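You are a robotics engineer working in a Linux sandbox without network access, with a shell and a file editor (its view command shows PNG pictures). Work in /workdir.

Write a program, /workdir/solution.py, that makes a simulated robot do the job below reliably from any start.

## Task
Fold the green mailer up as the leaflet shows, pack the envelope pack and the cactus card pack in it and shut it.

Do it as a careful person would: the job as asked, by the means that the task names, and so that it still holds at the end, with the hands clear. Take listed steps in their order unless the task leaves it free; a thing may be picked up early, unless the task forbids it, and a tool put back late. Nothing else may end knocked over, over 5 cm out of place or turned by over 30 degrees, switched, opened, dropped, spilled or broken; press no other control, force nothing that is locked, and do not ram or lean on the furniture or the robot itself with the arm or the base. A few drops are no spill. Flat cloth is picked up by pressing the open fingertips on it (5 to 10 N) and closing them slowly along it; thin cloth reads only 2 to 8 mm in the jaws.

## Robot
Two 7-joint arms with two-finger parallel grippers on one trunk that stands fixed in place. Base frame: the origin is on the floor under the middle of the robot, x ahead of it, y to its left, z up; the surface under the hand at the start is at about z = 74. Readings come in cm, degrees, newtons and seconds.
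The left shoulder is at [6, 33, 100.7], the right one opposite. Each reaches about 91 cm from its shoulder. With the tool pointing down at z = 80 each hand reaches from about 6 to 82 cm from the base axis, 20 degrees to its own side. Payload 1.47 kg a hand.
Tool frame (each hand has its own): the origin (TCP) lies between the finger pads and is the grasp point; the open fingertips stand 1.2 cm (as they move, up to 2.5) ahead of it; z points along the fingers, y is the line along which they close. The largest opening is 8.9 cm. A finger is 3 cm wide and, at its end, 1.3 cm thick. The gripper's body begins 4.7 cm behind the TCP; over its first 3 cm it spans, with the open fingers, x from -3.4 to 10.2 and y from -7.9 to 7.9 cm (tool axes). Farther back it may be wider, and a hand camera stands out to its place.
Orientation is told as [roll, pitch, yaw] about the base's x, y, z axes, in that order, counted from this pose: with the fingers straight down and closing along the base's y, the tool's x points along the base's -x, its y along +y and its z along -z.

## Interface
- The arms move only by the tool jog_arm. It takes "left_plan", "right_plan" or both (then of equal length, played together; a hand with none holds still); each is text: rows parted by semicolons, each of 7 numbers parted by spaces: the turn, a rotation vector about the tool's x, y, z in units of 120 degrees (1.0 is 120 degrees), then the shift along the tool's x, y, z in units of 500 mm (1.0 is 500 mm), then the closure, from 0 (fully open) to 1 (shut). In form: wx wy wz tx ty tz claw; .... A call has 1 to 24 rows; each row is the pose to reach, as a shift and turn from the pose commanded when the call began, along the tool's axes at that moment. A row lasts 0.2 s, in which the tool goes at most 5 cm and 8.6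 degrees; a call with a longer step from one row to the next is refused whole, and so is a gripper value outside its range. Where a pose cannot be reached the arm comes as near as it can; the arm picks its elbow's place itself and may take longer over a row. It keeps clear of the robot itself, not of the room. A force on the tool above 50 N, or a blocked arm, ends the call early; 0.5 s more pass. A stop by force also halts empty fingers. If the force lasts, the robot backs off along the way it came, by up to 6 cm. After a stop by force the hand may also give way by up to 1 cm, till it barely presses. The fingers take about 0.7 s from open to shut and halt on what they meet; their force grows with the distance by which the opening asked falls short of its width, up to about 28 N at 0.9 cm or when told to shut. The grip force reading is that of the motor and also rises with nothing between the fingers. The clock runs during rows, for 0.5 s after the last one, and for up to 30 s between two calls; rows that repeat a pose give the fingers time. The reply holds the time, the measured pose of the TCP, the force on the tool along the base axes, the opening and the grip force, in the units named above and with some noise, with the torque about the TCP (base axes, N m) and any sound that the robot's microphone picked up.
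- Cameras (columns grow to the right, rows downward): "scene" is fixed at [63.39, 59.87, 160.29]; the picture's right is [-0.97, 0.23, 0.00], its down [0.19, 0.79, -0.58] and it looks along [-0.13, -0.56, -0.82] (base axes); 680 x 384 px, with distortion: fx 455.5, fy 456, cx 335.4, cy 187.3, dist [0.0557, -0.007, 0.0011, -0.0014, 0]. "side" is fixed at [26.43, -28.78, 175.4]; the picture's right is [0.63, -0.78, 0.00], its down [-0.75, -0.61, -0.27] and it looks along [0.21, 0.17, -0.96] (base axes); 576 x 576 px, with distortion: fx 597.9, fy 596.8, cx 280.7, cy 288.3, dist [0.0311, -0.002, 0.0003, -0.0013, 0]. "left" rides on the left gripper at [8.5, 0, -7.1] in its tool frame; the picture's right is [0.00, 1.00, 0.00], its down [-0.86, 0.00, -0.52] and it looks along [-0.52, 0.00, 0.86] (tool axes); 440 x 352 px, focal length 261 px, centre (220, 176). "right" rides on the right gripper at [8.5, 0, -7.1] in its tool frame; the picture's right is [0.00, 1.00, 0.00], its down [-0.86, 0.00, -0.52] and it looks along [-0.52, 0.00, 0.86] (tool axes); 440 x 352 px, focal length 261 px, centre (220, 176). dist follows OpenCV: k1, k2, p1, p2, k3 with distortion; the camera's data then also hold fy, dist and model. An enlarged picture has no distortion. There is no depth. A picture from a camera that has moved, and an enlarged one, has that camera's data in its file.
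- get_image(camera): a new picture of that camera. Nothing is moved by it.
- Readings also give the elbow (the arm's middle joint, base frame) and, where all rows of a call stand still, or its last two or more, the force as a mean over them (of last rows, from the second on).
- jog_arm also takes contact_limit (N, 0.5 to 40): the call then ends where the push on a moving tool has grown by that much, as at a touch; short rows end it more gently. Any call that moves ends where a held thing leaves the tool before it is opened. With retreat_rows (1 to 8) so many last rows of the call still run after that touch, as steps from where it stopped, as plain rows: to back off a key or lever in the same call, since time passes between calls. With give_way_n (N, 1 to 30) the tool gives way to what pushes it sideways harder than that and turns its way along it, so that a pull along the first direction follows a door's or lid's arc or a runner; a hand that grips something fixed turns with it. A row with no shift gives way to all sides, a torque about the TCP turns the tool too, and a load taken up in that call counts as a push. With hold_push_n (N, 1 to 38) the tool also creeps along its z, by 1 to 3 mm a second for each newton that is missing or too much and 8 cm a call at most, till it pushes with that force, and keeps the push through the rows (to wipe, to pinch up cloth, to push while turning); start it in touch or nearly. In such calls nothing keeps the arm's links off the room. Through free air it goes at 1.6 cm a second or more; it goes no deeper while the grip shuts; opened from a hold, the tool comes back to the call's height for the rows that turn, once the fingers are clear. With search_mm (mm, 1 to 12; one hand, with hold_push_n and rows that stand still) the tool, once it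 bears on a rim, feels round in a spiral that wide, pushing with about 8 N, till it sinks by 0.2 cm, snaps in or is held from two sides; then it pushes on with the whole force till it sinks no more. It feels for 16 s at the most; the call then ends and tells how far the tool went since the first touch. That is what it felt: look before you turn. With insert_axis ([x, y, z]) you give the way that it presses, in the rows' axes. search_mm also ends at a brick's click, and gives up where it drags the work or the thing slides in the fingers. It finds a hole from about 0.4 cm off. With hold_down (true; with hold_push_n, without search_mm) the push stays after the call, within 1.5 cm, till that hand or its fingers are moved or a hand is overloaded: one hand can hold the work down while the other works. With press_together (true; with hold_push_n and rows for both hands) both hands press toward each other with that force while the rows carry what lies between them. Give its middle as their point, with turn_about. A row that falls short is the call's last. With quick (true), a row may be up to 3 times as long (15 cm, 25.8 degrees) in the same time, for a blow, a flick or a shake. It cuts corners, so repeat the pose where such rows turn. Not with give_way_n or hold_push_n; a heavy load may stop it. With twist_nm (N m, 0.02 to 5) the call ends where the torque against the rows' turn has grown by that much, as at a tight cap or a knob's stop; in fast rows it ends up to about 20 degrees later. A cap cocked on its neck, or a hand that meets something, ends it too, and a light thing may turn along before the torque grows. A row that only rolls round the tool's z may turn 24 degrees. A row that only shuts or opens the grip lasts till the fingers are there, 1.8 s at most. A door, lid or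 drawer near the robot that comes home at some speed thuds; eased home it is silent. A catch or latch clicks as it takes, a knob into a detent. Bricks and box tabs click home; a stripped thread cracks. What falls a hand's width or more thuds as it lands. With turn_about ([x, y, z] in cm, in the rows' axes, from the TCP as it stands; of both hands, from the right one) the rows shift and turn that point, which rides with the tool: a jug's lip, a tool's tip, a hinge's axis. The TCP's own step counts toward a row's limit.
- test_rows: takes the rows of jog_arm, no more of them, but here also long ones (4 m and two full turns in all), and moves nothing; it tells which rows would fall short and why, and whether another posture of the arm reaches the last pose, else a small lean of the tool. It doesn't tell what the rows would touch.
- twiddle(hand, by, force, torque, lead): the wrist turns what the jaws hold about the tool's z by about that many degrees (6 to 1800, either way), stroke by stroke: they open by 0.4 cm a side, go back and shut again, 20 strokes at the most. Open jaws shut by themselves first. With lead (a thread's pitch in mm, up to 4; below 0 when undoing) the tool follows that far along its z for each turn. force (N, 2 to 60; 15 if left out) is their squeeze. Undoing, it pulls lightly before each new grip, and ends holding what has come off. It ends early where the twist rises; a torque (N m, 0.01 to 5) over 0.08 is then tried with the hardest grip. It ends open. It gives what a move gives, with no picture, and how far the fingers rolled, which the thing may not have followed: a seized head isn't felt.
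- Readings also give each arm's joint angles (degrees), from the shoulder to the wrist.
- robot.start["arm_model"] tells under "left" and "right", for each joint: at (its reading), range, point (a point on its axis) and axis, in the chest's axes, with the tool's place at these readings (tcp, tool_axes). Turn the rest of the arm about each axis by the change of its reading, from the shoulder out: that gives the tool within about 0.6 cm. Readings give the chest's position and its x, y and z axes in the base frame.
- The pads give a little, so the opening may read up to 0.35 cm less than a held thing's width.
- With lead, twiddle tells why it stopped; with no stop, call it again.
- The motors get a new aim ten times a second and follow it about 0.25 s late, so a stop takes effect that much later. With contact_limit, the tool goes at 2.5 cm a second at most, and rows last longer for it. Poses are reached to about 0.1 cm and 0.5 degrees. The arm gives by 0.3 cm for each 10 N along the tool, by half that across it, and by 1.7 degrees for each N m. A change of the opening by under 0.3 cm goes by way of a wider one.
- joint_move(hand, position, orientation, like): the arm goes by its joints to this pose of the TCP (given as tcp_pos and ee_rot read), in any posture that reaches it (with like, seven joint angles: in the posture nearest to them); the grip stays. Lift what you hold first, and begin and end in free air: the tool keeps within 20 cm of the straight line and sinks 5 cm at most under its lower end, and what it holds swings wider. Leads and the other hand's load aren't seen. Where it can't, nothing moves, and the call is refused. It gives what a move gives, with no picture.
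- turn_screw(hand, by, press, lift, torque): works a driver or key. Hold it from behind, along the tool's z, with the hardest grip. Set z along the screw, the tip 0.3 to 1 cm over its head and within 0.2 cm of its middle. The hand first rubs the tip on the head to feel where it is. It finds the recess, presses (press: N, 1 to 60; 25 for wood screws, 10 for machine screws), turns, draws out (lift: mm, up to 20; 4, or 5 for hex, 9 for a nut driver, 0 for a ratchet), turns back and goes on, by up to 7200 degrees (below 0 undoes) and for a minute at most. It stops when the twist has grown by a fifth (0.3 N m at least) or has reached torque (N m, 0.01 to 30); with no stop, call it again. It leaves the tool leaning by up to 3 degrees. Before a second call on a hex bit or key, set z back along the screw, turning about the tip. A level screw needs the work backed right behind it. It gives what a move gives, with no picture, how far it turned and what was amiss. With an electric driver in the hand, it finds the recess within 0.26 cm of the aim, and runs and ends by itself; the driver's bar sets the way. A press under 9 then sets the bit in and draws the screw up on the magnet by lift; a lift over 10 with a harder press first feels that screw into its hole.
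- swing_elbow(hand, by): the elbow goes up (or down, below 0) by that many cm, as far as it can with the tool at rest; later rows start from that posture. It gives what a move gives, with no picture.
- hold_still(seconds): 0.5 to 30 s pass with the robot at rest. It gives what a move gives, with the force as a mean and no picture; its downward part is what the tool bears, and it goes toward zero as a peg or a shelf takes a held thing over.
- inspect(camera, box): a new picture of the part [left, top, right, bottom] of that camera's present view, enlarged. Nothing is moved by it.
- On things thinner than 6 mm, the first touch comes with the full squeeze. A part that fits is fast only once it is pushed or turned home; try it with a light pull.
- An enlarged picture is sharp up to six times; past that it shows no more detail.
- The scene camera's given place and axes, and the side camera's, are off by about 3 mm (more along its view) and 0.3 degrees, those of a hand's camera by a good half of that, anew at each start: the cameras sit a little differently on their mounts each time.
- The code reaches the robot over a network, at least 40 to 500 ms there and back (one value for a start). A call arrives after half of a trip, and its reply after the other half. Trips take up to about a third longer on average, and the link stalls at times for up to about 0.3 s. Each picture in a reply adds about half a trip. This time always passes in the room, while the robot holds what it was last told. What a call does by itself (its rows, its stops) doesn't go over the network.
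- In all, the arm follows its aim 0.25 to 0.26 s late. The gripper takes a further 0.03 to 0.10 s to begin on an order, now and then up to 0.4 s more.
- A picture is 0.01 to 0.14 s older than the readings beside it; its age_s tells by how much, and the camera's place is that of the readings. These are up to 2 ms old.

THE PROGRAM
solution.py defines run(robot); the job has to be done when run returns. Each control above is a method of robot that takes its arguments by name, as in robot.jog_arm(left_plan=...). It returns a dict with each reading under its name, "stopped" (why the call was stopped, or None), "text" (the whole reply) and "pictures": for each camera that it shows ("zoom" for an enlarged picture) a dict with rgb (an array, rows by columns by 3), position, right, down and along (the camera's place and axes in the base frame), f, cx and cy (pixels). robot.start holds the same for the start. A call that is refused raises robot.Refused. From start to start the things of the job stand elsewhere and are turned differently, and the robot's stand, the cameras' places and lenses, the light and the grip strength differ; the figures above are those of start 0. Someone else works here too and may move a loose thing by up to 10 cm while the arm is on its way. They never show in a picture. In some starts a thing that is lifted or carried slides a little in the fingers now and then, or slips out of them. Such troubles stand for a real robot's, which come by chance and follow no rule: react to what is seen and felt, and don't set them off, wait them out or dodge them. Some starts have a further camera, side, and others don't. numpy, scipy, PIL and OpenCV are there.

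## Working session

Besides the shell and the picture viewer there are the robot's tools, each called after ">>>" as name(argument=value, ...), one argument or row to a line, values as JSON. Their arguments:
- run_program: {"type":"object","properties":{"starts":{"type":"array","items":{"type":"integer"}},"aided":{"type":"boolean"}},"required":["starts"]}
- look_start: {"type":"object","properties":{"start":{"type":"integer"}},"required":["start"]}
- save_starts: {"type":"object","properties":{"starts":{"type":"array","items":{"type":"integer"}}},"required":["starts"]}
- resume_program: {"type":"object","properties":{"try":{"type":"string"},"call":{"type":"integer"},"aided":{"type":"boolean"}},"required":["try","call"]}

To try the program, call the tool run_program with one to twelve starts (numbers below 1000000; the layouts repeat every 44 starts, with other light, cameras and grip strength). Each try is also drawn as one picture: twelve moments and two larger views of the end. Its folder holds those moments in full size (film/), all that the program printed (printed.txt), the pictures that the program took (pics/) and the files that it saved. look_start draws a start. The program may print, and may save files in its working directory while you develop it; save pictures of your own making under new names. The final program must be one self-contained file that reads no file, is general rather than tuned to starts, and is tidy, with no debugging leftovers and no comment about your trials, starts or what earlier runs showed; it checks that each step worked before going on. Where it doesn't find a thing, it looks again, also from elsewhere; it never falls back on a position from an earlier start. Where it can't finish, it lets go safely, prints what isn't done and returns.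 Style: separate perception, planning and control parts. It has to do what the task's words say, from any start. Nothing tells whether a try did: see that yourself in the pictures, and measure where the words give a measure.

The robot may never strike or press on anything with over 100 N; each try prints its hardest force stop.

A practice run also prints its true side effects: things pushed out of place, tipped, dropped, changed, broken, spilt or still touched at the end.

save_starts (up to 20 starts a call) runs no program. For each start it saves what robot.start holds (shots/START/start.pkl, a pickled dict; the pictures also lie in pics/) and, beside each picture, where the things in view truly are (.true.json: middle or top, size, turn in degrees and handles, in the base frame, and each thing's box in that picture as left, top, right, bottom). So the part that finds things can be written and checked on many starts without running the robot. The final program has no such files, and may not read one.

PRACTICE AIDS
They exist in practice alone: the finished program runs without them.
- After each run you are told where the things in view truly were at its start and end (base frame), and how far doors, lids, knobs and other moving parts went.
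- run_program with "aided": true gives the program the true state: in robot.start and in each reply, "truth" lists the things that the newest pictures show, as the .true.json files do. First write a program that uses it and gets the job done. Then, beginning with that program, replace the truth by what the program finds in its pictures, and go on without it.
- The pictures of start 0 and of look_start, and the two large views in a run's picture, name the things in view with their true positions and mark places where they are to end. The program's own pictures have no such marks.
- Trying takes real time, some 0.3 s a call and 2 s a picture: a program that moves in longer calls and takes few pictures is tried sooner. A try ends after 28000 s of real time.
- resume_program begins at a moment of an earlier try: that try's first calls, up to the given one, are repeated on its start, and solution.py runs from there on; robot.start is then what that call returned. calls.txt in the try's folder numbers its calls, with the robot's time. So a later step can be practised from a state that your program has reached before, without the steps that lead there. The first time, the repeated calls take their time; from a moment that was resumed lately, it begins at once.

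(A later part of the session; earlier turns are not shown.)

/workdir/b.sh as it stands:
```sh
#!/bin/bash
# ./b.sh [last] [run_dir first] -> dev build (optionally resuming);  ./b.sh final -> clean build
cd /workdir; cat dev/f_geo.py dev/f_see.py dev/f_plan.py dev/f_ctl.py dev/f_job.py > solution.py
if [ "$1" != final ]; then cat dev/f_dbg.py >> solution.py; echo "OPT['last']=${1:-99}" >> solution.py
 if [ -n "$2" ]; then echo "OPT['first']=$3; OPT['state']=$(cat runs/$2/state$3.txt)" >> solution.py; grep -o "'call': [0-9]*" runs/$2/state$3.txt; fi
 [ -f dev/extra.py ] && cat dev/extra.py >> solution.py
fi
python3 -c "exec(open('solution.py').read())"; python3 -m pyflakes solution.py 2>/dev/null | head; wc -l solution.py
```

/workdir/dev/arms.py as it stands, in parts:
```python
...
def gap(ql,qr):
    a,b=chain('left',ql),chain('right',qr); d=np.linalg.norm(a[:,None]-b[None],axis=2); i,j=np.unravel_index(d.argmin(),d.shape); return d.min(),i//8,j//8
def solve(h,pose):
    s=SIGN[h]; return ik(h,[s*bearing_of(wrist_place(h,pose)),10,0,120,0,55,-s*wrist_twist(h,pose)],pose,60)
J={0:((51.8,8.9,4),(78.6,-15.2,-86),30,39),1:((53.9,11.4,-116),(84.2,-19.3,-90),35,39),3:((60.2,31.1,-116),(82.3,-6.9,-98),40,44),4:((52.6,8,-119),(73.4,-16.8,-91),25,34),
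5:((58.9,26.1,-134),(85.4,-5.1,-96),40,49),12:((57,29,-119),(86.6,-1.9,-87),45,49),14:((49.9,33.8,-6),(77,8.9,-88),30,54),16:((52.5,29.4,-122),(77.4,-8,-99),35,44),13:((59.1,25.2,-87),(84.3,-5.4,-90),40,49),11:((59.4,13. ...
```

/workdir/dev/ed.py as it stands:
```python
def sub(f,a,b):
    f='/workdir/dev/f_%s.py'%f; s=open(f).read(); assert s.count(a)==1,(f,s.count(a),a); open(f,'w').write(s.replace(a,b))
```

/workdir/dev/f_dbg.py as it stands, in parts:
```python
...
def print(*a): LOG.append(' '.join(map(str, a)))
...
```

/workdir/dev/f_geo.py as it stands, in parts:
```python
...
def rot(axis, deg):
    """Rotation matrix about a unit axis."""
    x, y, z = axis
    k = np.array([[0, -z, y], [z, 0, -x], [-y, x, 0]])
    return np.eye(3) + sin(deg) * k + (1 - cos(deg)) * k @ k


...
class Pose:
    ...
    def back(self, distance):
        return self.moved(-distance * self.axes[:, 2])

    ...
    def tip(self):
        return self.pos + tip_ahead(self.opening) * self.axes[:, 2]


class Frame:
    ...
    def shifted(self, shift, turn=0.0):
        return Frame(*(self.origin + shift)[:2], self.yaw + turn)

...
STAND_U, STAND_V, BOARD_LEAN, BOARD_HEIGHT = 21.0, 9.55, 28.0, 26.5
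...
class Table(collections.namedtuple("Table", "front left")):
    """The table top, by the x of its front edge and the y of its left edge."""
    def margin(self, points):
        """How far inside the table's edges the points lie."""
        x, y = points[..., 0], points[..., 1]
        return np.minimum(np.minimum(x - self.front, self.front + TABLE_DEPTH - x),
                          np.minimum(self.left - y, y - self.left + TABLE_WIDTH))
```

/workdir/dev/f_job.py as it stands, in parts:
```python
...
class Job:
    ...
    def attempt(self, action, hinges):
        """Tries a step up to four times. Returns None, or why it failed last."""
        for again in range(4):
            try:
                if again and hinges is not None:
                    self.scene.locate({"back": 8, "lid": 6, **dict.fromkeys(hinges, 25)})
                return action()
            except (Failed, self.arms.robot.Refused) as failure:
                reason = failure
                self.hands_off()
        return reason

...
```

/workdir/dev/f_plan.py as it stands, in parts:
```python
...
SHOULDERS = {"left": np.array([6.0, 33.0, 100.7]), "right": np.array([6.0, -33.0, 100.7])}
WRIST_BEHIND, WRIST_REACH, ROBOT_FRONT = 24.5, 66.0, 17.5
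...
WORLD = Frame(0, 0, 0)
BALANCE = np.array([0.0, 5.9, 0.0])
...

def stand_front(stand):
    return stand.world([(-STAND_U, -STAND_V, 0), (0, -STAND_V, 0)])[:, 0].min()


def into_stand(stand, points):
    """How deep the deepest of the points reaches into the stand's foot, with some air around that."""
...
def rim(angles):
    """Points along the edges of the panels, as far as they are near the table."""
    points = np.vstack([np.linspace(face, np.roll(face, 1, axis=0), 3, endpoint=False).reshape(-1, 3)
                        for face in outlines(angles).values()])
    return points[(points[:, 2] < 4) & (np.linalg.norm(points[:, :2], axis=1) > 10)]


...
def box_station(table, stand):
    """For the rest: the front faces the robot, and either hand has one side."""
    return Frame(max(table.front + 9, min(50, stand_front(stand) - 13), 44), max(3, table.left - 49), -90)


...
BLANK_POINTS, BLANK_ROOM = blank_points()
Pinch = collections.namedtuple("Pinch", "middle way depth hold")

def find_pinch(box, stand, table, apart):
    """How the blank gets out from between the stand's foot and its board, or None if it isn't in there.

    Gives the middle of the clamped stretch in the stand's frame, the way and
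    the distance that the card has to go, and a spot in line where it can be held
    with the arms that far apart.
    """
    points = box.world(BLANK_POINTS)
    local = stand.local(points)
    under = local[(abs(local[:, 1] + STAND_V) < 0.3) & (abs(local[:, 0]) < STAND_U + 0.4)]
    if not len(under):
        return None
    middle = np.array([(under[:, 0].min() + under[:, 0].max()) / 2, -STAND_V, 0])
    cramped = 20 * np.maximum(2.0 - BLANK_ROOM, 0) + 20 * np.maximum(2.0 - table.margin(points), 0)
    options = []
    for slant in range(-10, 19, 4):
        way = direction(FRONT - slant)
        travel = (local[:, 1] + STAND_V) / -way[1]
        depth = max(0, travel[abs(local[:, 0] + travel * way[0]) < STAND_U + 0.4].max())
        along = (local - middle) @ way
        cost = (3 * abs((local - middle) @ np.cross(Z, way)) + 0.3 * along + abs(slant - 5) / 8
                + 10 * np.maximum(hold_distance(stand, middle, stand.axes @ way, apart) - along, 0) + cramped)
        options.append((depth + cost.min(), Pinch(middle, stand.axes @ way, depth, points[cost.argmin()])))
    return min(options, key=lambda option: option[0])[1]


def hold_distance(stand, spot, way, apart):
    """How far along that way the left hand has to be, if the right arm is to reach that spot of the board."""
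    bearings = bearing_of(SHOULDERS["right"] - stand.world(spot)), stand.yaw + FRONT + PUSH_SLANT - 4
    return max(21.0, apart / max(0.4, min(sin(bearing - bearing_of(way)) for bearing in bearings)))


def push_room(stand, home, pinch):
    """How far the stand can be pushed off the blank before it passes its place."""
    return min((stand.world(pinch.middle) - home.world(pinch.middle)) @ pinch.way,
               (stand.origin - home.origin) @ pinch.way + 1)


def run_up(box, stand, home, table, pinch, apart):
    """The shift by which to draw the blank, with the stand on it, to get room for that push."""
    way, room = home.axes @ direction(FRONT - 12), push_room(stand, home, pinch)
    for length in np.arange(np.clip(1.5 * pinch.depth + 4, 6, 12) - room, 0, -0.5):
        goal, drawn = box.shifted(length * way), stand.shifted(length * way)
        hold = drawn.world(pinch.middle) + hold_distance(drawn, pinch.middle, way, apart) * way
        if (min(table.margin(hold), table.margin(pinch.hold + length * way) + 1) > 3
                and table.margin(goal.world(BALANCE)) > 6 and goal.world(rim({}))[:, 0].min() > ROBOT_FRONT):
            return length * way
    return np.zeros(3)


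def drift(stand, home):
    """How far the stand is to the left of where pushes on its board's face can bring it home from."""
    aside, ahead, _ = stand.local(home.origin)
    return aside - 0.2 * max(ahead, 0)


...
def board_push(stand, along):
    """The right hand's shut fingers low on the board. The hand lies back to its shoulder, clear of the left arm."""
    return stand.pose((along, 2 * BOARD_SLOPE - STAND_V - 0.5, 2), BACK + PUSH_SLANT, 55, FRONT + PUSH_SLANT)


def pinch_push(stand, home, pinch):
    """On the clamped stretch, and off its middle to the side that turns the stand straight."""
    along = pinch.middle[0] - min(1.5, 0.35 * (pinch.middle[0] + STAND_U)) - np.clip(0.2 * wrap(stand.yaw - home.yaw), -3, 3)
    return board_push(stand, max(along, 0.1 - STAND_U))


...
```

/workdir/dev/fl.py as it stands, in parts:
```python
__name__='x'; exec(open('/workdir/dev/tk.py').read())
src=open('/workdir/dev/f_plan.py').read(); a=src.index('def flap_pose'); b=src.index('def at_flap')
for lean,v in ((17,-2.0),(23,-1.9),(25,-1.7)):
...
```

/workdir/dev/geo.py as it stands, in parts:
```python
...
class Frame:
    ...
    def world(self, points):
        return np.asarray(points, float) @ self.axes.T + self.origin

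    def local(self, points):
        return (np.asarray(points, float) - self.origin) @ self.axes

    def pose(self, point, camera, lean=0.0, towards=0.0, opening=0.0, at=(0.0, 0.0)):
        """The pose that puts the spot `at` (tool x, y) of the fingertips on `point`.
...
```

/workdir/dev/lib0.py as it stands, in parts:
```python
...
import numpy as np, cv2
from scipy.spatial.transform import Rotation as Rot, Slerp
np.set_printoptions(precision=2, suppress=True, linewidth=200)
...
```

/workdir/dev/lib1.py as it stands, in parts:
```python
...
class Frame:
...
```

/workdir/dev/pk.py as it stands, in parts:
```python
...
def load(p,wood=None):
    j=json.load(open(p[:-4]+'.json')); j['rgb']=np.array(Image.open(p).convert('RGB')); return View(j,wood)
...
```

```bash
cd /workdir; for s in 24 25 26 27; do echo == $s; grep "!!!!\|REFUS\|MOVED\|50 N\|#### 3\|none" runs/062_start$s/log.txt | cut -c1-170;  python3 dev/cyc.py runs/062_start$s/log.txt 70 2>&1 | grep -v '!!!!' | cut -c1-110; done
```

```text
== 24
#### 3 raising the back wall call 124 t=254
218 462s fold_ears:1471 R(14.6,9.7,3.7)w0.0q-6,28,16,118,58,44,52 ML(68.9,-7.6,87.3|-102) stopped in row 4 (right hand): the force on the tool passed its limit at 50 N (t
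!!!! both:939 < go:942 < fold_ears:1471 Failed('the right arm was stopped: stopped in row 4 (right hand): the force on the tool passed its limit at 50 N (the readings are
245 506s fold_ears:1471 R(13.5,10.1,2.4)w0.0q-5,31,17,117,58,42,51 ML(69.8,-6.9,87.3|-101) stopped in row 4 (right hand): the force on the tool passed its limit at 50 N (
!!!! both:939 < go:942 < fold_ears:1471 Failed('the right arm was stopped: stopped in row 4 (right hand): the force on the tool passed its limit at 50 N (the readings are
  * confirm call 266 MOVED err(0.37,-0.14|0.4)
!!!! approach:1218 < take_wall:1449 < fold_ears:1463 Failed('the mailer has moved')
   4       F 0 stand 67.0,-8.5|-95 E 59.3,13.3 box|17 rel 112 E@box 13.1,-9.5 rfe 0.0-1.8
  36       F 0 stand 66.7,-8.0|-96 E 59.4,13.9 box|17 rel 113 E@box 13.4,-8.9 rfe 0.0-2.4
  63 draw  F 0 stand 63.0,-5.9|-92 E 54.2,15.4 box|17 rel 109 E@box 13.4,-8.8 rfe 0.0-2.4
 169 off   F26 stand 66.4,-6.5|-97 E 59.5,15.5 box|18 rel 115 E@box 18.8,-10.9 
 200 slide F 0 stand 66.5,-6.9|-97 E 59.6,15.1 box|13 rel 110 E@box 18.7,-5.2 ri 0.0-0.3
 244 off   F 1 stand 68.2,-8.3|-102 E 63.2,14.2 box|13 rel 115 E@box 22.9,-7.6 
     passed its limit at 50 N (the readings are from after the stop); the commanded pose is now the measured o
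     passed its limit at 50 N (the readings are from after the stop); the commanded pose is now the measured o
== 25
#### 3 raising the back wall call 173 t=453
   4       F 0 stand 80.8,-20.3|-98 E 74.3,1.8 box|-49 rel 49 E@box 18.7,7.2 ri 2.4-4.3
  76       F 0 stand 81.3,-20.2|-97 E 74.4,1.8 box|-57 rel 40 E@box 18.8,5.4 ri 0.0-3.6
 106 draw  F 0 stand 75.5,-15.8|-93 E 67.1,5.7 box|-56 rel 37 E@box 18.4,5.2 ri 0.0-3.9
 125 asid  F 0 stand 76.2,-18.6|-92 E 67.4,2.7 box|-55 rel 37 E@box 18.5,5.6 ri 0.1-3.7
 277 off   F26 stand 78.2,-18.6|-95 E 70.5,3.2 box|-53 rel 42 E@box 20.2,5.2 ri 0.0-1.8
 380 off   F24 stand 82.8,-20.6|-98 E 76.3,1.5 box|-52 rel 46 E@box 25.3,6.7 
 423 slide F 0 stand 82.8,-20.5|-98 E 76.3,1.6 box|-8 rel 90 E@box 35.6,-10.1 
 447 slide F 0 stand 82.7,-20.6|-98 E 76.2,1.5 box|-4 rel 94 E@box 33.0,-12.5 
== 26
#### 3 raising the back wall call 156 t=368
  REFUSED joint_move it found no way there; nothing moved
  REFUSED joint_move it found no way there; nothing moved
   5       F 0 stand 85.7,-23.6|-79 E 72.3,-4.8 box|-39 rel 40 E@box 18.3,2.3 ri 0.0-4.1
  34       F 0 stand 85.7,-23.6|-80 E 72.6,-4.6 box|-40 rel 40 E@box 18.5,2.5 ri 0.0-3.9
 120 off   F22 stand 87.4,-22.6|-82 E 75.0,-3.1 box|-36 rel 46 E@box 19.7,2.4 ri 0.0-2.6
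 200 off   F23 stand 88.4,-22.0|-84 E 76.7,-2.1 box|-33 rel 51 E@box 20.8,2.0 ri 0.0-1.2
 330 off   F28 stand 90.6,-22.4|-90 E 81.0,-1.4 box|-32 rel 58 E@box 24.4,3.8 
 364 slide F 0 stand 90.4,-22.4|-90 E 80.9,-1.4 box|-6 rel 84 E@box 33.4,-9.9 
== 27
#### 3 raising the back wall call 205 t=443
   4       F 0 stand 76.8,-7.2|-97 E 69.9,14.8 box|-178 rel -81 E@box -12.0,15.7 lw 0.0-6.2
  37       F 0 stand 77.1,-6.8|-96 E 69.8,15.1 box|-178 rel -82 E@box -12.0,15.4 lw 0.0-6.5
  68 draw  F 0 stand 73.1,-4.0|-93 E 64.7,17.5 box|-175 rel -82 E@box -11.4,15.4 lw 0.0-6.8
  85 asid  F 0 stand 73.2,-6.4|-92 E 64.4,14.9 box|-174 rel -82 E@box -11.2,15.7 lw 0.0-6.5
 206 off   F25 stand 74.5,-7.0|-99 E 68.4,15.2 box|-172 rel -73 E@box -14.5,16.3 lw 3.6-5.0
 243 draw  F 0 stand 71.4,-4.0|-97 E 64.5,18.0 box|-164 rel -67 E@box -14.7,16.3 lw 3.0-5.5
 295 off   F14 stand 74.5,-5.3|-104 E 70.3,17.4 box|-155 rel -51 E@box -19.5,19.9 
 322 home  F 2 stand 77.4,-5.6|-97 E 70.5,16.4 box|-155 rel -58 E@box -19.3,20.9 
 358 slide F 0 stand 77.7,-5.7|-99 E 71.6,16.5 box|-104 rel -5 E@box 15.5,23.5 
 386 slide F 0 stand 77.8,-5.5|-99 E 71.7,16.7 box|-49 rel 50 E@box 26.3,6.5 
 416 slide F 0 stand 77.5,-5.8|-98 E 71.0,16.3 box|-1 rel 97 E@box 23.2,-7.5 
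 438 slide F 0 stand 77.8,-5.7|-98 E 71.3,16.4 box|5 rel 103 E@box 21.0,-7.6 
```

View /workdir/runs/062_start24/film.png

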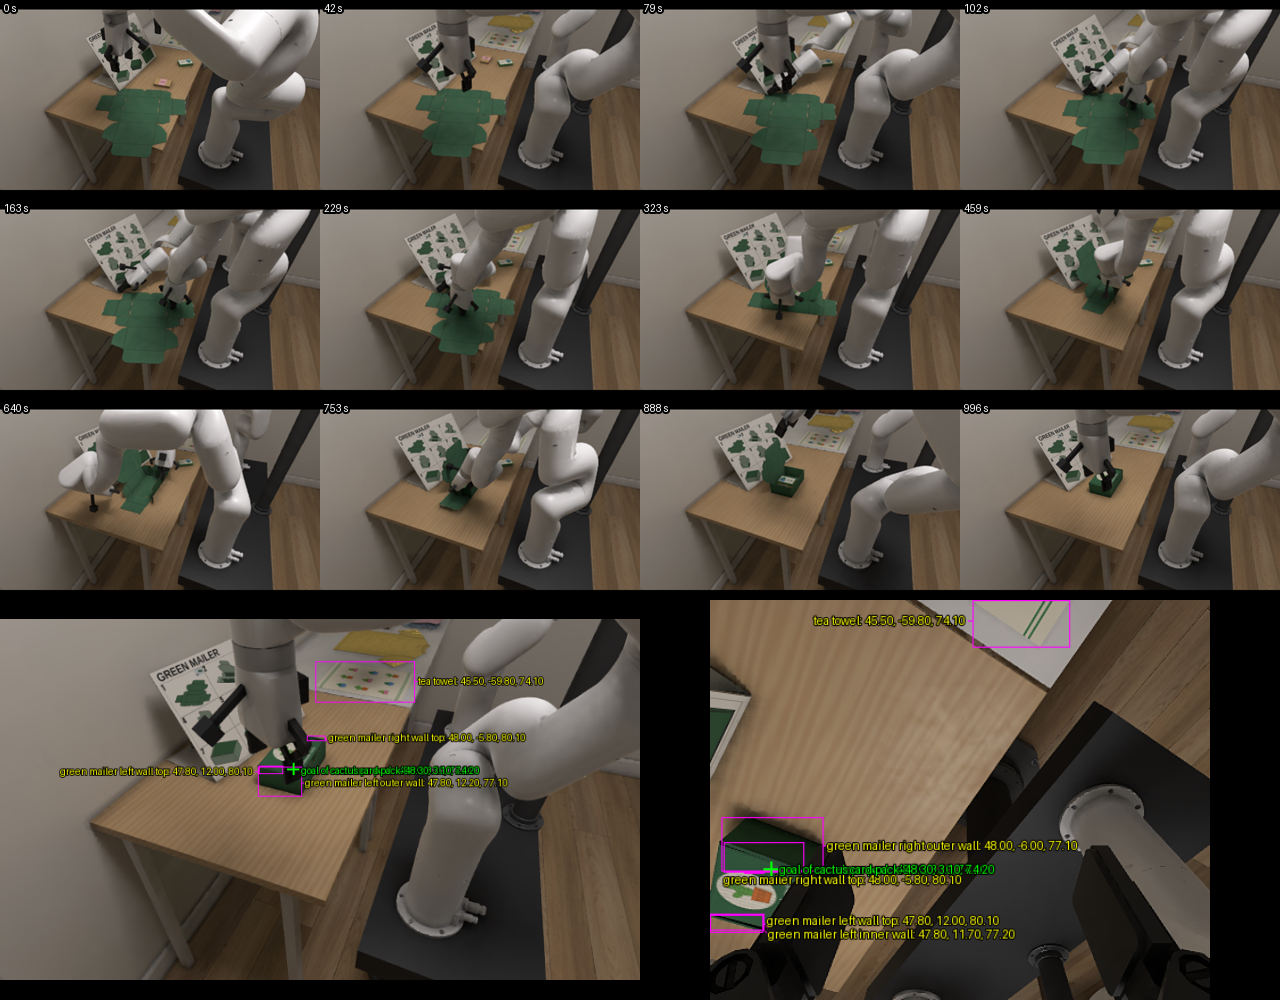

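```bash
cd /workdir && awk '/#### 5/{f=1} /#### 7/{f=0} f' runs/062_start24/log.txt | cut -c1-170 | grep -v hands_off | head -64; grep -o "'table', ('T'[^)]*)\|'table': ('T'[^)]*)" runs/062_start24/state6.txt; for r in runs/06[0-2]_*; do echo -n "${r:5} "; python3 - "$r" <<'EOF'
import sys
try: s=eval(open(sys.argv[1]+'/state6.txt').read())['scene']
except: print(); sys.exit()
print(*['%s %s'%(k,[round(x,1) for x in s[k][1:]]) for k in ('table','stand_home','stand','box')])
EOF
done
```

```text
#### 5 turning the mailer to the robot call 184 t=403
  * pack ep err(0.05,-0.20|-1.0) 
  * pack ccp err(0.06,-0.25|0.4) 
  * confirm call 195  err(0.20,-0.09|0.4)
196 426s take_wall:1450 L(2.2,-6.0,3.0)w4.0 
197 427s take_wall:1451 L(2.2,-5.9,2.9)w0.2 fw=90 
198 431s bring_box:1442 L(2.3,-5.8,2.9)w0.2 GM(45.8,3.2,74.1|-90) bw=70 
199 432s bring_box:1443 L(2.2,-5.8,3.0)w4.0 
200 434s bring_box:1443 L(2.3,-5.8,11.1)w4.0 
  * fit call 207 v2 s2 err(0.32,-0.10|-0.3) q0.014 back 73/70 lid -3/-0 fron 93/90 
#### 6 folding the ears in call 207 t=441
  * confirm call 212  err(0.32,-0.10|-0.3)
213 454s take_wall:1450 L(-4.5,-5.5,3.3)w4.0 
214 455s take_wall:1451 L(-4.4,-5.8,3.1)w0.2 
218 462s fold_ears:1471 R(14.6,9.7,3.7)w0.0q-6,28,16,118,58,44,52 ML(68.9,-7.6,87.3|-102) stopped in row 4 (right hand): the force on the tool passed its limit at 50 N (t
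!!!! both:939 < go:942 < fold_ears:1471 Failed('the right arm was stopped: stopped in row 4 (right hand): the force on the tool passed its limit at 50 N (the readings are
  * fit call 234 v2 s2 err(0.31,-0.08|-0.6) q0.015 back 71/70 lid -2/-0 lbe 1/0 lfe -33/-32 rbe 0/0 rfe 4/-32 
#### 6 folding the ears in call 234 t=482
  * confirm call 239  err(0.31,-0.08|-0.6)
240 499s take_wall:1450 L(-4.5,-5.5,3.2)w3.9 
241 500s take_wall:1451 L(-4.3,-5.8,3.1)w0.2 GM(46.4,3.2,74.1|-91) 
245 506s fold_ears:1471 R(13.5,10.1,2.4)w0.0q-5,31,17,117,58,42,51 ML(69.8,-6.9,87.3|-101) stopped in row 4 (right hand): the force on the tool passed its limit at 50 N (
!!!! both:939 < go:942 < fold_ears:1471 Failed('the right arm was stopped: stopped in row 4 (right hand): the force on the tool passed its limit at 50 N (the readings are
  * fit call 261 v2 s2 err(0.37,-0.14|0.4) q0.015 back 71/69 lid -3/-0 lbe -0/0 lfe 1/-32 rbe 2/0 rfe 7/-32 
#### 6 folding the ears in call 261 t=526
  * confirm call 266 MOVED err(0.37,-0.14|0.4)
!!!! approach:1218 < take_wall:1449 < fold_ears:1463 Failed('the mailer has moved')
  * fit call 277 v2 s2 err(0.23,-0.09|0.4) q0.016 back 70/69 lid -2/-0 lbe 1/0 lfe 9/-32 rbe 2/0 rfe 8/-32 
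#### 6 folding the ears in call 277 t=551
  * confirm call 282  err(0.23,-0.09|0.4)
283 566s take_wall:1450 L(-4.2,-5.7,3.1)w4.0 
284 567s take_wall:1451 L(-4.2,-5.9,3.2)w0.2 
288 573s fold_ears:1471 R(13.1,9.8,1.8)w0.0 
289 576s fold_ears:1472 R(6.9,4.2,3.7)w0.0 rbe=141 bw=64 
290 578s fold_ears:1473 
291 580s fold_ears:1474 R(15.2,1.0,9.8)w0.0 rbe=76 
294 584s fold_ears:1471 R(10.5,-9.8,3.0)w0.0 
295 587s fold_ears:1472 R(6.8,-3.1,3.0)w0.0 rfe=148 
296 608s fold_ears:1473 
297 610s fold_ears:1474 R(12.8,-2.4,11.0)w0.0 rfe=88 
298 611s fold_ears:1476 L(-4.2,-5.9,3.1)w4.0 
299 612s fold_ears:1476 L(-7.4,-5.8,9.4)w4.0 
  * fit call 307 v2 s2 err(0.24,-0.19|0.4) q0.010 back 64/63 lid -3/-0 rbe 78/76 rfe 85/88 
  * confirm call 312  err(0.24,-0.19|0.4)
313 635s take_wall:1450 R(4.4,-5.5,3.1)w4.0 
314 636s take_wall:1451 R(4.3,-6.0,3.1)w0.2 GM(46.9,3.3,74.1|-90) 
318 642s fold_ears:1471 L(-13.1,10.1,1.3)w0.0 
319 645s fold_ears:1472 L(-6.5,4.5,3.7)w0.0 lbe=147 
320 646s fold_ears:1473 
321 649s fold_ears:1474 L(-15.0,1.2,10.1)w0.0 lbe=79 
324 652s fold_ears:1471 L(-10.1,-10.1,2.8)w0.0 
325 656s fold_ears:1472 L(-6.2,-3.1,3.0)w0.0 lfe=154 
326 676s fold_ears:1473 
327 678s fold_ears:1474 L(-12.4,-2.7,10.9)w0.0 lfe=92 
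328 680s fold_ears:1476 R(4.4,-5.8,3.1)w4.0 
329 681s fold_ears:1476 R(7.8,-5.8,9.3)w4.0 
  * fit call 337 v2 s2 err(0.41,-0.08|0.4) q0.009 back 64/62 lid -4/-0 lbe 87/79 lfe 90/92 
'table': ('T', 25.3, 39.2)
060_start11 table [45.1, 38.9] stand_home [91.2, -12.7, -91.5] stand [94.8, -12.2, -89.0] box [54.2, 2.9, -89.9]
060_start13 table [40.0, 48.8] stand_home [84.3, -5.4, -90.2] stand [83.5, -5.0, -91.6] box [50.4, 3.0, -89.8]
060_start18 table [30.1, 43.7] stand_home [77.8, -6.6, -90.7] stand [78.9, -8.1, -86.2] box [50.3, 3.0, -90.2]
060_start8 table [40.1, 43.9] stand_home [88.9, -14.7, -92.2] stand [88.9, -14.7, -92.2] box [50.0, 2.9, -90.6]
061_start20 table [30.3, 48.9] stand_home [71.9, -0.3, -90.6] stand [75.3, -1.2, -94.2] box [50.1, 2.5, -90.0]
061_start21 table [35.1, 54.0] stand_home [83.8, -1.6, -89.6] stand [83.7, -1.3, -89.4] box [50.2, 5.2, -90.0]
061_start22 table [25.1, 39.2] stand_home [71.6, -16.0, -82.5] stand [72.5, -16.0, -84.2] box [47.9, 2.9, -90.5]
061_start23 table [29.7, 33.9] stand_home [76.4, -22.6, -91.1] stand [74.7, -22.3, -92.4] box [50.0, 2.9, -89.8]
062_start24 table [25.3, 39.2] stand_home [67.0, -8.5, -94.6] stand [68.2, -8.3, -102.4] box [46.1, 3.1, -90.3]
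062_start25 table [35.0, 39.0] stand_home [80.8, -20.3, -97.5] stand [82.7, -20.6, -98.0] box [50.3, 3.2, -89.9]
062_start26 table [40.0, 34.1] stand_home [85.7, -23.6, -79.3] stand [90.4, -22.4, -90.1] box [50.2, 2.8, -89.7]
062_start27 table [40.1, 43.6] stand_home [76.8, -7.2, -97.0] stand [77.8, -5.7, -98.2] box [50.1, 2.7, -89.9]
```

```bash
cd /workdir && grep "\* pinch\|ML(" runs/062_start26/log.txt | cut -c1-140 | grep -o "pinch.*\|ML([^)]*)" | tr '\n' ';' | cut -c1-900; echo; python3 - <<'EOF'
import json,glob
for s in range(20):
    T={}
    for f in glob.glob(f'/workdir/shots/{s}/pics/*.true.json')+glob.glob(f'/workdir/shots/{s}/*.true.json'):
        d=json.load(open(f)); d=d if isinstance(d,list) else d.get('things',d)
        for t in d: T[t['name']]=t
    st,tw=T.get('mailer leaflet'),T.get('tea towel')
    print(s, st and [round(x,1) for x in st['centre'][:2]], st and st.get('yaw'), tw and round(tw['centre'][0]-20.5), st and tw and round(st['centre'][0]-tw['centre'][0]+20.5,1), end=' | ')
EOF
cat dev/arms.py | head -40
```

```text
ML(85.7,-23.7,87.3|-79);pinch t=43 way 172 depth 3.9 middle 2.1 hold [-12.4  -8.9] dist 34;ML(87.3,-22.8,87.3|-81);pinch t=124 way 170 depth 2.2 middle 1.4 hold [-11.2  -9.3] dist 33;ML(88.6,-22.3,87.3|-85);ML(88.1,-22.2,87.3|-85);pinch t=216 way 168 depth 1.0 middle 0.5 hold [-11.2  -9.3] dist 34;ML(89.2,-21.8,87.3|-87);ML(90.4,-22.7,87.3|-90);

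0 None None None None | 1 None None None None | 2 None None None None | 3 [82.3, -6.9] -98.0 None None | 4 [73.4, -16.8] -91.0 None None | 5 None None None None | 6 None None None None | 7 None None None None | 8 None None 40 None | 9 None None None None | 10 [73.9, -19.0] -90.0 None None | 11 None None 45 None | 12 None None None None | 13 None None 40 None | 14 [77.0, 8.9] -88.0 None None | 15 None None None None | 16 [77.4, -8.0] -99.0 None None | 17 [77.9, -17.1] -93.0 None None | 18 [77.6, -6.7] -91.0 None None | 19 None None None None | src=''.join(open(f'/workdir/dev/f_{n}.py').read() for n in ('geo','see','plan')); exec(src)
c=open('/workdir/dev/clear.py').read(); exec(c[c.index('def hand_boxes'):])
np.set_printoptions(precision=1,suppress=True,linewidth=200)
def chain(h,q):
    p,R,ax,pt=fk(h,q); P=[pt[1],pt[2],pt[3],pt[4],pt[5],pt[6],p-5*R[:,2],p+2*R[:,2]]
    return np.vstack([np.linspace(a,b,8) for a,b in zip(P,P[1:])])
def gap(ql,qr):
    a,b=chain('left',ql),chain('right',qr); d=np.linalg.norm(a[:,None]-b[None],axis=2); i,j=np.unravel_index(d.argmin(),d.shape); return d.min(),i//8,j//8
def solve(h,pose):
    s=SIGN[h]; return ik(h,[s*bearing_of(wrist_place(h,pose)),10,0,120,0,55,-s*wrist_twist(h,pose)],pose,60)
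J={0:((51.8,8.9,4),(78.6,-15.2,-86),30,39),1:((53.9,11.4,-116),(84.2,-19.3,-90),35,39),3:((60.2,31.1,-116),(82.3,-6.9,-98),40,44),4:((52.6,8,-119),(73.4,-16.8,-91),25,34),
5:((58.9,26.1,-134),(85.4,-5.1,-96),40,49),12:((57,29,-119),(86.6,-1.9,-87),45,49),14:((49.9,33.8,-6),(77,8.9,-88),30,54),16:((52.5,29.4,-122),(77.4,-8,-99),35,44),13:((59.1,25.2,-87),(84.3,-5.4,-90),40,49),11:((59.4,13.9,-117),(91,-12.7,-91),45,39),18:((46.6,29.8,-110),(77.6,-6.7,-91),35,49)}
```

```bash
cd /workdir && cat > /tmp/e7.py <<'EOF'
exec(open('/workdir/dev/ed.py').read())
sub('plan','''def stand_front(stand):
    return stand.world([(-STAND_U, -STAND_V, 0), (0, -STAND_V, 0)])[:, 0].min()


''','')
sub('plan','''    """For the rest: the front faces the robot, and either hand has one side."""
    return Frame(max(table.front + 9, min(50, stand_front(stand) - 13), 44), max(3, table.left - 49), -90)
''','''    """For the rest: the front faces the robot, either hand has one side, and a hand fits in before the leaflet."""
    y = max(3, table.left - 49)
    foot = stand.world(np.linspace((-STAND_U, -STAND_V, 0), (STAND_U, -STAND_V, 0), 22))
    return Frame(max(table.front + 9, 42, foot[abs(foot[:, 1] - y) < 22, 0].min(initial=63) - 13), y, -90)
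''')
sub('job','''Tries a step up to four times''','''Tries a step up to six times''')
sub('job','''for again in range(4):''','''for again in range(6):''')
sub('plan','''Pinch = collections.namedtuple("Pinch", "middle way depth hold")''','''Pinch = collections.namedtuple("Pinch", "middle way depth hold strain")''')
sub('plan','''    the distance that the card has to go, and a spot in line where it can be held
    with the arms that far apart.''','''    the distance that the card has to go, a spot in line where it can be held
    with the arms that far apart, and how awkward that hold is.''')
sub('plan','''        options.append((depth + cost.min(), Pinch(middle, stand.axes @ way, depth, points[cost.argmin()])))
    return min(options, key=lambda option: option[0])[1]
''','''        options.append(Pinch(middle, stand.axes @ way, depth, points[cost.argmin()], cost.min()))
    return min(options, key=lambda pinch: pinch.depth + pinch.strain)
''')
sub('plan','''        goal, drawn = box.shifted(length * way), stand.shifted(length * way)
        hold = drawn.world(pinch.middle) + hold_distance(drawn, pinch.middle, way, apart) * way
        if (min(table.margin(hold), table.margin(pinch.hold + length * way) + 1) > 3
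                and table.margin(goal.world(BALANCE)) > 6 and goal.world(rim({}))[:, 0].min() > ROBOT_FRONT):
            return length * way
''','''        goal = box.shifted(length * way)
        if (table.margin(pinch.hold + length * way) > 2 and table.margin(goal.world(BALANCE)) > 6
                and goal.world(rim({}))[:, 0].min() > ROBOT_FRONT):
            then = find_pinch(goal, stand.shifted(length * way), table, apart)
            if then.strain < pinch.strain + 6:
                return length * way
''')
EOF
cp dev/f_plan.py /tmp/f_plan_old.py; cat > dev/pz3.py <<'EOF'
exec(open('/workdir/dev/arms.py').read())
J.update({20:((42.2,25.2,-76),(71.9,-.3,-90.6),30,49),22:((39.9,14.6,-104),(71.6,-16,-82.5),25,39),23:((45.8,14.4,-125),(76.4,-22.6,-91),30,34),24:((44,18.5,17),(66.5,-8.2,-96),25,39),25:((56.4,10.9,-52),(80.8,-20.3,-97.5),35,39),26:((56.5,4.9,-39),(85.7,-23.6,-79.3),40,34),27:((57.3,30.1,-178),(76.8,-7.2,-97),40,44)})
J[18]=((46.6,29.8,-110),(77.6,-6.7,-91),30,44); J[13]=((57.1,23.3,-86),(84.3,-5.4,-90),40,49)
for s,(b,st,e,L) in J.items():
    box,home,tb=Frame(*b),Frame(*st),Table(e,L); stand=home; o='%2d'%s
    for k in range(2):
        p=find_pinch(box,stand,tb,17)
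        if not p: break
        sh=run_up(box,stand,home,tb,p,17); P0=p.hold+sh; turn=.4*np.linalg.norm(sh)
        def mv(F): return Frame(*(P0+rot(Z,turn)@(F.origin+sh-P0))[:2],F.yaw+turn)
        box,stand=mv(box),mv(stand); dr=drift(stand,home)
        if dr>2: a=dr*stand.axes[:,0]; box,stand=box.shifted(a),stand.shifted(a)
        p=find_pinch(box,stand,tb,17)
        if not p: break
        H=WORLD.pose(WORLD.local(p.hold),45); P=pinch_push(stand,home,p)
        ql,qr=solve('left',H)[0],solve('right',P)[0]; room=push_room(stand,home,p)
        o+=' | drag %4.1f room %4.1f dep %4.1f m %2.0f dist %2.0f gap %4.1f st %4.1f'%(np.linalg.norm(sh),room,p.depth,tb.margin(p.hold),np.linalg.norm(p.hold-stand.world(p.middle)),gap(ql,qr)[0],getattr(p,'strain',0))
        m=np.clip(room,2.5,6); stand=stand.shifted(-p.way*m); box=box.shifted(-p.way*m*.6)
    print(o)
EOF
python3 dev/pz3.py; python3 /tmp/e7.py; echo; python3 dev/pz3.py
```

```text
 0 | drag  7.2 room  6.4 dep  2.2 m  4 dist 28 gap 20.3 st  0.0
 1 | drag  3.5 room  3.4 dep  6.0 m  7 dist 30 gap 16.8 st  0.0 | drag  6.9 room  5.9 dep  4.5 m  3 dist 31 gap 16.9 st  0.0
 3 | drag 11.5 room 10.2 dep  7.7 m  2 dist 24 gap 18.4 st  0.0 | drag  5.3 room  8.4 dep  5.4 m  2 dist 24 gap 18.2 st  0.0
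 4 | drag 12.0 room 10.8 dep 17.1 m  2 dist 26 gap 15.1 st  0.0 | drag  4.1 room  8.8 dep 14.7 m  2 dist 28 gap 15.8 st  0.0
 5 | drag 11.5 room 10.7 dep  6.5 m  2 dist 25 gap 16.7 st  0.0 | drag  2.5 room  6.9 dep  4.1 m  2 dist 28 gap 18.3 st  0.0
12 | drag  4.5 room  4.5 dep  7.4 m  3 dist 24 gap 17.8 st  0.0 | drag  2.5 room  2.1 dep  5.6 m  3 dist 26 gap 18.0 st  0.0
14 | drag  6.6 room  6.2 dep  4.4 m  2 dist 28 gap 22.8 st  0.0 | drag  3.9 room  3.7 dep  2.0 m  2 dist 31 gap 24.0 st  0.0
16 | drag 10.8 room  9.8 dep  4.9 m  2 dist 24 gap 17.9 st  0.0 | drag  3.9 room  6.9 dep  2.5 m  3 dist 25 gap 17.9 st  0.0
13 | drag  7.3 room  7.1 dep  5.2 m  3 dist 25 gap 12.8 st  0.0 | drag  3.0 room  3.8 dep  2.7 m  3 dist 28 gap 13.4 st  0.0
11 | drag  0.0 room  0.0 dep  6.1 m  2 dist 35 gap 20.9 st  0.0 | drag  1.1 room -1.4 dep  5.1 m  2 dist 36 gap 20.2 st  0.0
18 | drag  8.4 room  7.8 dep  2.9 m  6 dist 24 gap 18.2 st  0.0 | drag  4.2 room  5.1 dep  0.5 m  7 dist 26 gap 18.3 st  0.0
20 | drag  4.4 room  4.5 dep  3.6 m  2 dist 27 gap 13.4 st  0.0 | drag  2.8 room  2.8 dep  1.8 m  2 dist 28 gap 13.1 st  0.0
22 | drag  1.5 room  1.5 dep  7.1 m  7 dist 26 gap 16.5 st  0.0 | drag  2.0 room  1.0 dep  6.1 m  2 dist 32 gap 20.1 st  0.0
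23 | drag  7.2 room  6.6 dep  2.2 m  5 dist 26 gap 16.5 st  0.0 | drag  4.2 room  4.4 dep  0.0 m  3 dist 29 gap 17.8 st  0.0
24 | drag  4.4 room  4.4 dep  1.6 m  3 dist 28 gap 21.5 st  0.0 | drag  2.6 room  2.3 dep  0.0 m  4 dist 28 gap 21.2 st  0.0
25 | drag  5.5 room  4.7 dep  0.3 m  2 dist 35 gap 27.4 st  0.0
26 | drag  0.0 room  0.0 dep  3.9 m  2 dist 33 gap 27.6 st  0.0 | drag  0.0 room -2.5 dep  2.9 m  3 dist 35 gap 28.8 st  0.0
27 | drag  4.9 room  4.9 dep  2.3 m  2 dist 24 gap 19.9 st  0.0 | drag  5.9 room  4.8 dep  0.3 m  4 dist 21 gap 17.9 st  0.0

 0 | drag  7.2 room  6.4 dep  2.2 m  4 dist 28 gap 20.3 st 10.3
 1 | drag  3.5 room  3.4 dep  6.0 m  7 dist 30 gap 16.8 st 10.1 | drag  6.9 room  5.9 dep  4.5 m  3 dist 31 gap 16.9 st 15.3
 3 | drag 11.5 room 10.2 dep  7.7 m  2 dist 24 gap 18.4 st  7.8 | drag  5.3 room  8.4 dep  5.4 m  2 dist 24 gap 18.2 st  7.4
 4 | drag 12.0 room 10.8 dep 17.1 m  2 dist 26 gap 15.1 st  9.0 | drag  4.1 room  8.8 dep 14.7 m  2 dist 28 gap 15.8 st  9.8
 5 | drag 11.5 room 10.7 dep  6.5 m  2 dist 25 gap 16.7 st  8.3 | drag  2.5 room  6.9 dep  4.1 m  2 dist 28 gap 18.3 st  8.7
12 | drag  4.5 room  4.5 dep  7.4 m  3 dist 24 gap 17.8 st  8.5 | drag  2.5 room  2.1 dep  5.6 m  3 dist 26 gap 18.0 st  9.0
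14 | drag  6.6 room  6.2 dep  4.4 m  2 dist 28 gap 22.8 st  9.6 | drag  3.9 room  3.7 dep  2.0 m  2 dist 31 gap 24.0 st 10.0
16 | drag 10.8 room  9.8 dep  4.9 m  2 dist 24 gap 17.9 st  7.5 | drag  3.9 room  6.9 dep  2.5 m  3 dist 25 gap 17.9 st  7.6
13 | drag  7.3 room  7.1 dep  5.2 m  3 dist 25 gap 12.8 st 25.7 | drag  3.0 room  3.8 dep  2.7 m  3 dist 28 gap 13.4 st 21.3
11 | drag  0.0 room  0.0 dep  6.1 m  2 dist 35 gap 20.9 st 12.8 | drag  1.1 room -1.4 dep  5.1 m  2 dist 36 gap 20.2 st 11.1
18 | drag  8.4 room  7.8 dep  2.9 m  6 dist 24 gap 18.2 st  7.5 | drag  4.2 room  5.1 dep  0.5 m  7 dist 26 gap 18.3 st  8.1
20 | drag  4.4 room  4.5 dep  3.6 m  2 dist 27 gap 13.4 st 29.8 | drag  2.8 room  2.8 dep  1.8 m  2 dist 28 gap 13.1 st 26.0
22 | drag  1.5 room  1.5 dep  7.1 m  7 dist 26 gap 16.5 st 10.5 | drag  2.0 room  1.0 dep  6.1 m  2 dist 32 gap 20.1 st 10.6
23 | drag  7.2 room  6.6 dep  2.2 m  5 dist 26 gap 16.5 st  9.1 | drag  4.2 room  4.4 dep  0.0 m  3 dist 29 gap 17.8 st  9.5
24 | drag  4.4 room  4.4 dep  1.6 m  3 dist 28 gap 21.5 st  8.5 | drag  2.6 room  2.3 dep  0.0 m  4 dist 28 gap 21.2 st  9.0
25 | drag  5.5 room  4.7 dep  0.3 m  2 dist 35 gap 27.4 st 18.6
26 | drag  0.0 room  0.0 dep  3.9 m  2 dist 33 gap 27.6 st 67.0 | drag  0.4 room -2.2 dep  2.9 m  2 dist 35 gap 28.8 st 58.3
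27 | drag  4.9 room  4.9 dep  2.3 m  2 dist 24 gap 19.9 st  8.8 | drag  5.9 room  4.8 dep  0.3 m  4 dist 21 gap 17.9 st  8.2
```

```bash
cd /workdir && cat > /tmp/e8.py <<'EOF'
exec(open('/workdir/dev/ed.py').read())
sub('plan','''    cramped = 20 * np.maximum(2.0 - BLANK_ROOM, 0) + 20 * np.maximum(2.0 - table.margin(points), 0)
''','''    cramped = 20 * (np.maximum(2.0 - BLANK_ROOM, 0) + np.maximum(2.0 - table.margin(points), 0)
                    + np.maximum(apart - beside_right_arm(points, board_push(stand, middle[0])), 0))
''')
sub('plan''','''        cost = (3 * abs((local - middle) @ np.cross(Z, way)) + 0.3 * along + abs(slant - 5) / 8
                + 10 * np.maximum(hold_distance(stand, middle, stand.axes @ way, apart) - along, 0) + cramped)
''','''        cost = (3 * abs((local - middle) @ np.cross(Z, way)) + 0.3 * along + 10 * np.maximum(21 - along, 0)
                + abs(slant - 5) / 8 + cramped)
''')
s=open('/workdir/dev/f_plan.py').read()
a=s.index('def hold_distance'); b=s.index('def push_room')
s=s[:a]+'''def beside_right_arm(points, pose):
    """How far the points are from the right arm in that pose, as seen from above."""
    joints = np.array([pose.tip(), pose.back(WRIST_BEHIND).pos, SHOULDERS["right"]])[:, :2]
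    line = np.linspace(joints[:-1], joints[1:], 20).reshape(-1, 2)
    return cKDTree(line).query(points[:, :2])[0]


'''+s[b:]
open('/workdir/dev/f_plan.py','w').write(s)
sub('geo','''from scipy.spatial.transform''','''from scipy.spatial import cKDTree
from scipy.spatial.transform''')
EOF
sed -i "s/sub('plan''','''/sub('plan','''/" /tmp/e8.py; python3 /tmp/e8.py; sed -i 's/,17)/,AP)/g; s/^J\[18\]/import sys; AP=float(sys.argv[1]); J[18]/; s/getattr(p,.strain.,0))/p.strain)+" (%.0f,%.0f) off %.1f sl %.0f"%(*box.local(p.hold)[:2],(p.hold-stand.world(p.middle))@np.cross(Z,p.way),wrap(stand.yaw+270-bearing_of(p.way)))/' dev/pz3.py; python3 dev/pz3.py 17
```

```text
Traceback (most recent call last):
  File "/workdir/dev/pz3.py", line 2, in <module>
    J.update({20:((42.2,25.2,-76),(71.9,-.3,-90.6),30,49),22:((39.9,14.6,-104),(71.6,-16,-82.5),25,39),23:((45.8,14.4,-125),(76.4,-22.6,-91),30,34),24:((44,18.5,AP),(66.5,-8.2,-96),25,39),25:((56.4,10.9,-52),(80.8,-20.3,-97.5),35,39),26:((56.5,4.9,-39),(85.7,-23.6,-79.3),40,34),27:((57.3,30.1,-178),(76.8,-7.2,-97),40,44)})
                                                                                                                                                                 ^^
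NameError: name 'AP' is not defined
```

```bash
cd /workdir && sed -i 's/(44,18.5,AP)/(44,18.5,17)/' dev/pz3.py; python3 dev/pz3.py 17
```

```text
 0 | drag  7.2 room  6.4 dep  2.2 m  4 dist 28 gap 20.3 st 10.3 (-11,3) off 0.1 sl 18
 1 | drag 12.0 room 10.9 dep  6.1 m  5 dist 23 gap 10.5 st  7.2 (11,3) off 0.1 sl 6 | drag  4.6 room  8.6 dep  3.7 m  5 dist 26 gap 10.9 st  7.8 (11,3) off 0.0 sl 6
 3 | drag 12.0 room 10.6 dep  7.7 m  4 dist 21 gap 16.5 st  7.1 (12,0) off -0.0 sl 10 | drag  6.9 room 10.0 dep  5.4 m  2 dist 22 gap 16.8 st  6.7 (12,2) off -0.0 sl 6
 4 | drag 12.0 room 11.2 dep 16.9 m  7 dist 21 gap 11.7 st  7.0 (12,-4) off 0.0 sl 10 | drag  6.8 room 10.9 dep 14.4 m  6 dist 22 gap 13.7 st  7.0 (12,-2) off -0.1 sl 6
 5 | drag 12.0 room 11.1 dep  6.5 m  2 dist 24 gap 16.3 st  7.5 (11,4) off -0.0 sl 6 | drag  3.2 room  7.7 dep  4.1 m  2 dist 27 gap 15.8 st  8.7 (12,4) off 0.1 sl 2
12 | drag  7.5 room  7.0 dep  7.5 m  2 dist 22 gap 14.9 st  7.5 (12,4) off -0.1 sl 10 | drag  3.7 room  4.5 dep  5.1 m  2 dist 24 gap 15.2 st  8.0 (12,4) off 0.0 sl 10
14 | drag  6.6 room  6.2 dep  4.4 m  2 dist 28 gap 22.8 st  9.6 (-11,-3) off -0.1 sl 10 | drag  3.9 room  3.7 dep  2.0 m  2 dist 31 gap 24.0 st 10.0 (-11,-3) off -0.1 sl 10
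16 | drag 11.3 room 10.2 dep  4.9 m  3 dist 23 gap 16.5 st  7.1 (12,3) off 0.1 sl 6 | drag  3.5 room  7.2 dep  2.5 m  3 dist 25 gap 18.0 st  7.6 (12,3) off 0.0 sl 6
13 | drag  7.0 room  6.8 dep  5.4 m  2 dist 26 gap 13.1 st 10.7 (11,-9) off 0.7 sl -2 | drag  4.3 room  4.4 dep  3.0 m  3 dist 27 gap 12.3 st 11.4 (11,-8) off 0.8 sl -2
11 | drag  9.0 room  8.6 dep  6.1 m  3 dist 26 gap 11.2 st  8.1 (11,2) off 0.0 sl 2 | drag  3.9 room  5.9 dep  3.7 m  2 dist 28 gap 10.5 st  9.5 (11,2) off 0.1 sl -2
18 | drag  8.4 room  7.8 dep  2.9 m  8 dist 23 gap 17.2 st  7.1 (12,4) off -0.1 sl 6 | drag  4.2 room  5.1 dep  0.5 m  7 dist 26 gap 18.0 st  7.8 (12,3) off 0.0 sl 6
20 | drag  3.6 room  3.4 dep  3.7 m  2 dist 31 gap 29.9 st 31.5 (-11,-4) off -6.9 sl 18 | drag  2.0 room  1.9 dep  2.4 m  2 dist 33 gap 30.9 st 30.9 (-11,-4) off -6.6 sl 18
22 | drag  8.0 room  7.5 dep  7.3 m  5 dist 22 gap 11.2 st  6.8 (13,1) off 0.0 sl 6 | drag  3.9 room  4.8 dep  4.9 m  7 dist 22 gap 11.1 st  6.8 (12,3) off 0.0 sl 6
23 | drag  7.2 room  6.8 dep  2.1 m  9 dist 21 gap 13.5 st  7.1 (11,8) off 0.0 sl 10 | drag  5.1 room  5.1 dep  0.0 m  8 dist 23 gap 12.1 st  7.5 (12,9) off -0.0 sl 2
24 | drag  4.4 room  4.4 dep  1.6 m  3 dist 28 gap 21.5 st  8.5 (-11,3) off 0.0 sl 6 | drag  2.6 room  2.3 dep  0.0 m  4 dist 28 gap 21.2 st  9.0 (-11,2) off -0.0 sl 2
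25 | drag  5.5 room  4.7 dep  0.3 m  2 dist 35 gap 27.4 st 18.6 (-11,-9) off -2.1 sl 18
26 | drag  0.0 room  0.0 dep  3.9 m  2 dist 33 gap 27.6 st 33.7 (-11,-9) off -7.5 sl 18 | drag  1.4 room -1.2 dep  2.9 m  2 dist 34 gap 27.6 st 32.4 (-11,-9) off -7.0 sl 18
27 | drag  4.9 room  4.9 dep  2.3 m  2 dist 24 gap 19.9 st  8.8 (11,9) off 0.1 sl 14 | drag  5.9 room  4.8 dep  0.3 m  4 dist 21 gap 17.9 st  8.2 (6,9) off 0.0 sl 18
```

```bash
cd /workdir && cp /tmp/f_plan_old.py dev/f_plan.py && sed -i '/cKDTree/d' dev/f_geo.py && python3 - <<'EOF'
exec(open('/workdir/dev/ed.py').read())
sub('plan','''def stand_front(stand):
    return stand.world([(-STAND_U, -STAND_V, 0), (0, -STAND_V, 0)])[:, 0].min()


''','')
sub('plan','''    """For the rest: the front faces the robot, and either hand has one side."""
    return Frame(max(table.front + 9, min(50, stand_front(stand) - 13), 44), max(3, table.left - 49), -90)
''','''    """For the rest: the front faces the robot, either hand has one side, and a hand fits in before the leaflet."""
    y = max(3, table.left - 49)
    foot = stand.world(np.linspace((-STAND_U, -STAND_V, 0), (STAND_U, -STAND_V, 0), 22))
    return Frame(max(table.front + 9, 42, foot[abs(foot[:, 1] - y) < 22, 0].min(initial=63) - 13), y, -90)
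''')
EOF
./b.sh && python3 dev/mock.py 2>&1 | tail -2; grep -n "range(6)" dev/f_job.py; python3 - <<'EOF'
exec(open('/workdir/solution.py').read().split('# ======== development')[0])
for st,tb in (((68.2,-8.3,-102.4),(25.3,39.2)),((66.5,-8.2,-96),(25.3,39.2)),((72.5,-16,-84),(25,39)),((75.3,-1.2,-94),(30,49)),((74.7,-22.3,-92),(30,34)),((77.8,-5.7,-98),(40,43.6))):
    print(box_station(Table(*tb),Frame(*st)).origin)
EOF
```

```text
1792 solution.py
The mailer is folded, packed and shut.
  calls 357 t=751 []
118:        for again in range(6):
[43.08122049  3.         74.        ]
[42.8525028  3.        74.       ]
[47.80721817  3.         74.        ]
[50.  3. 74.]
[50.  3. 74.]
[50.  3. 74.]
```

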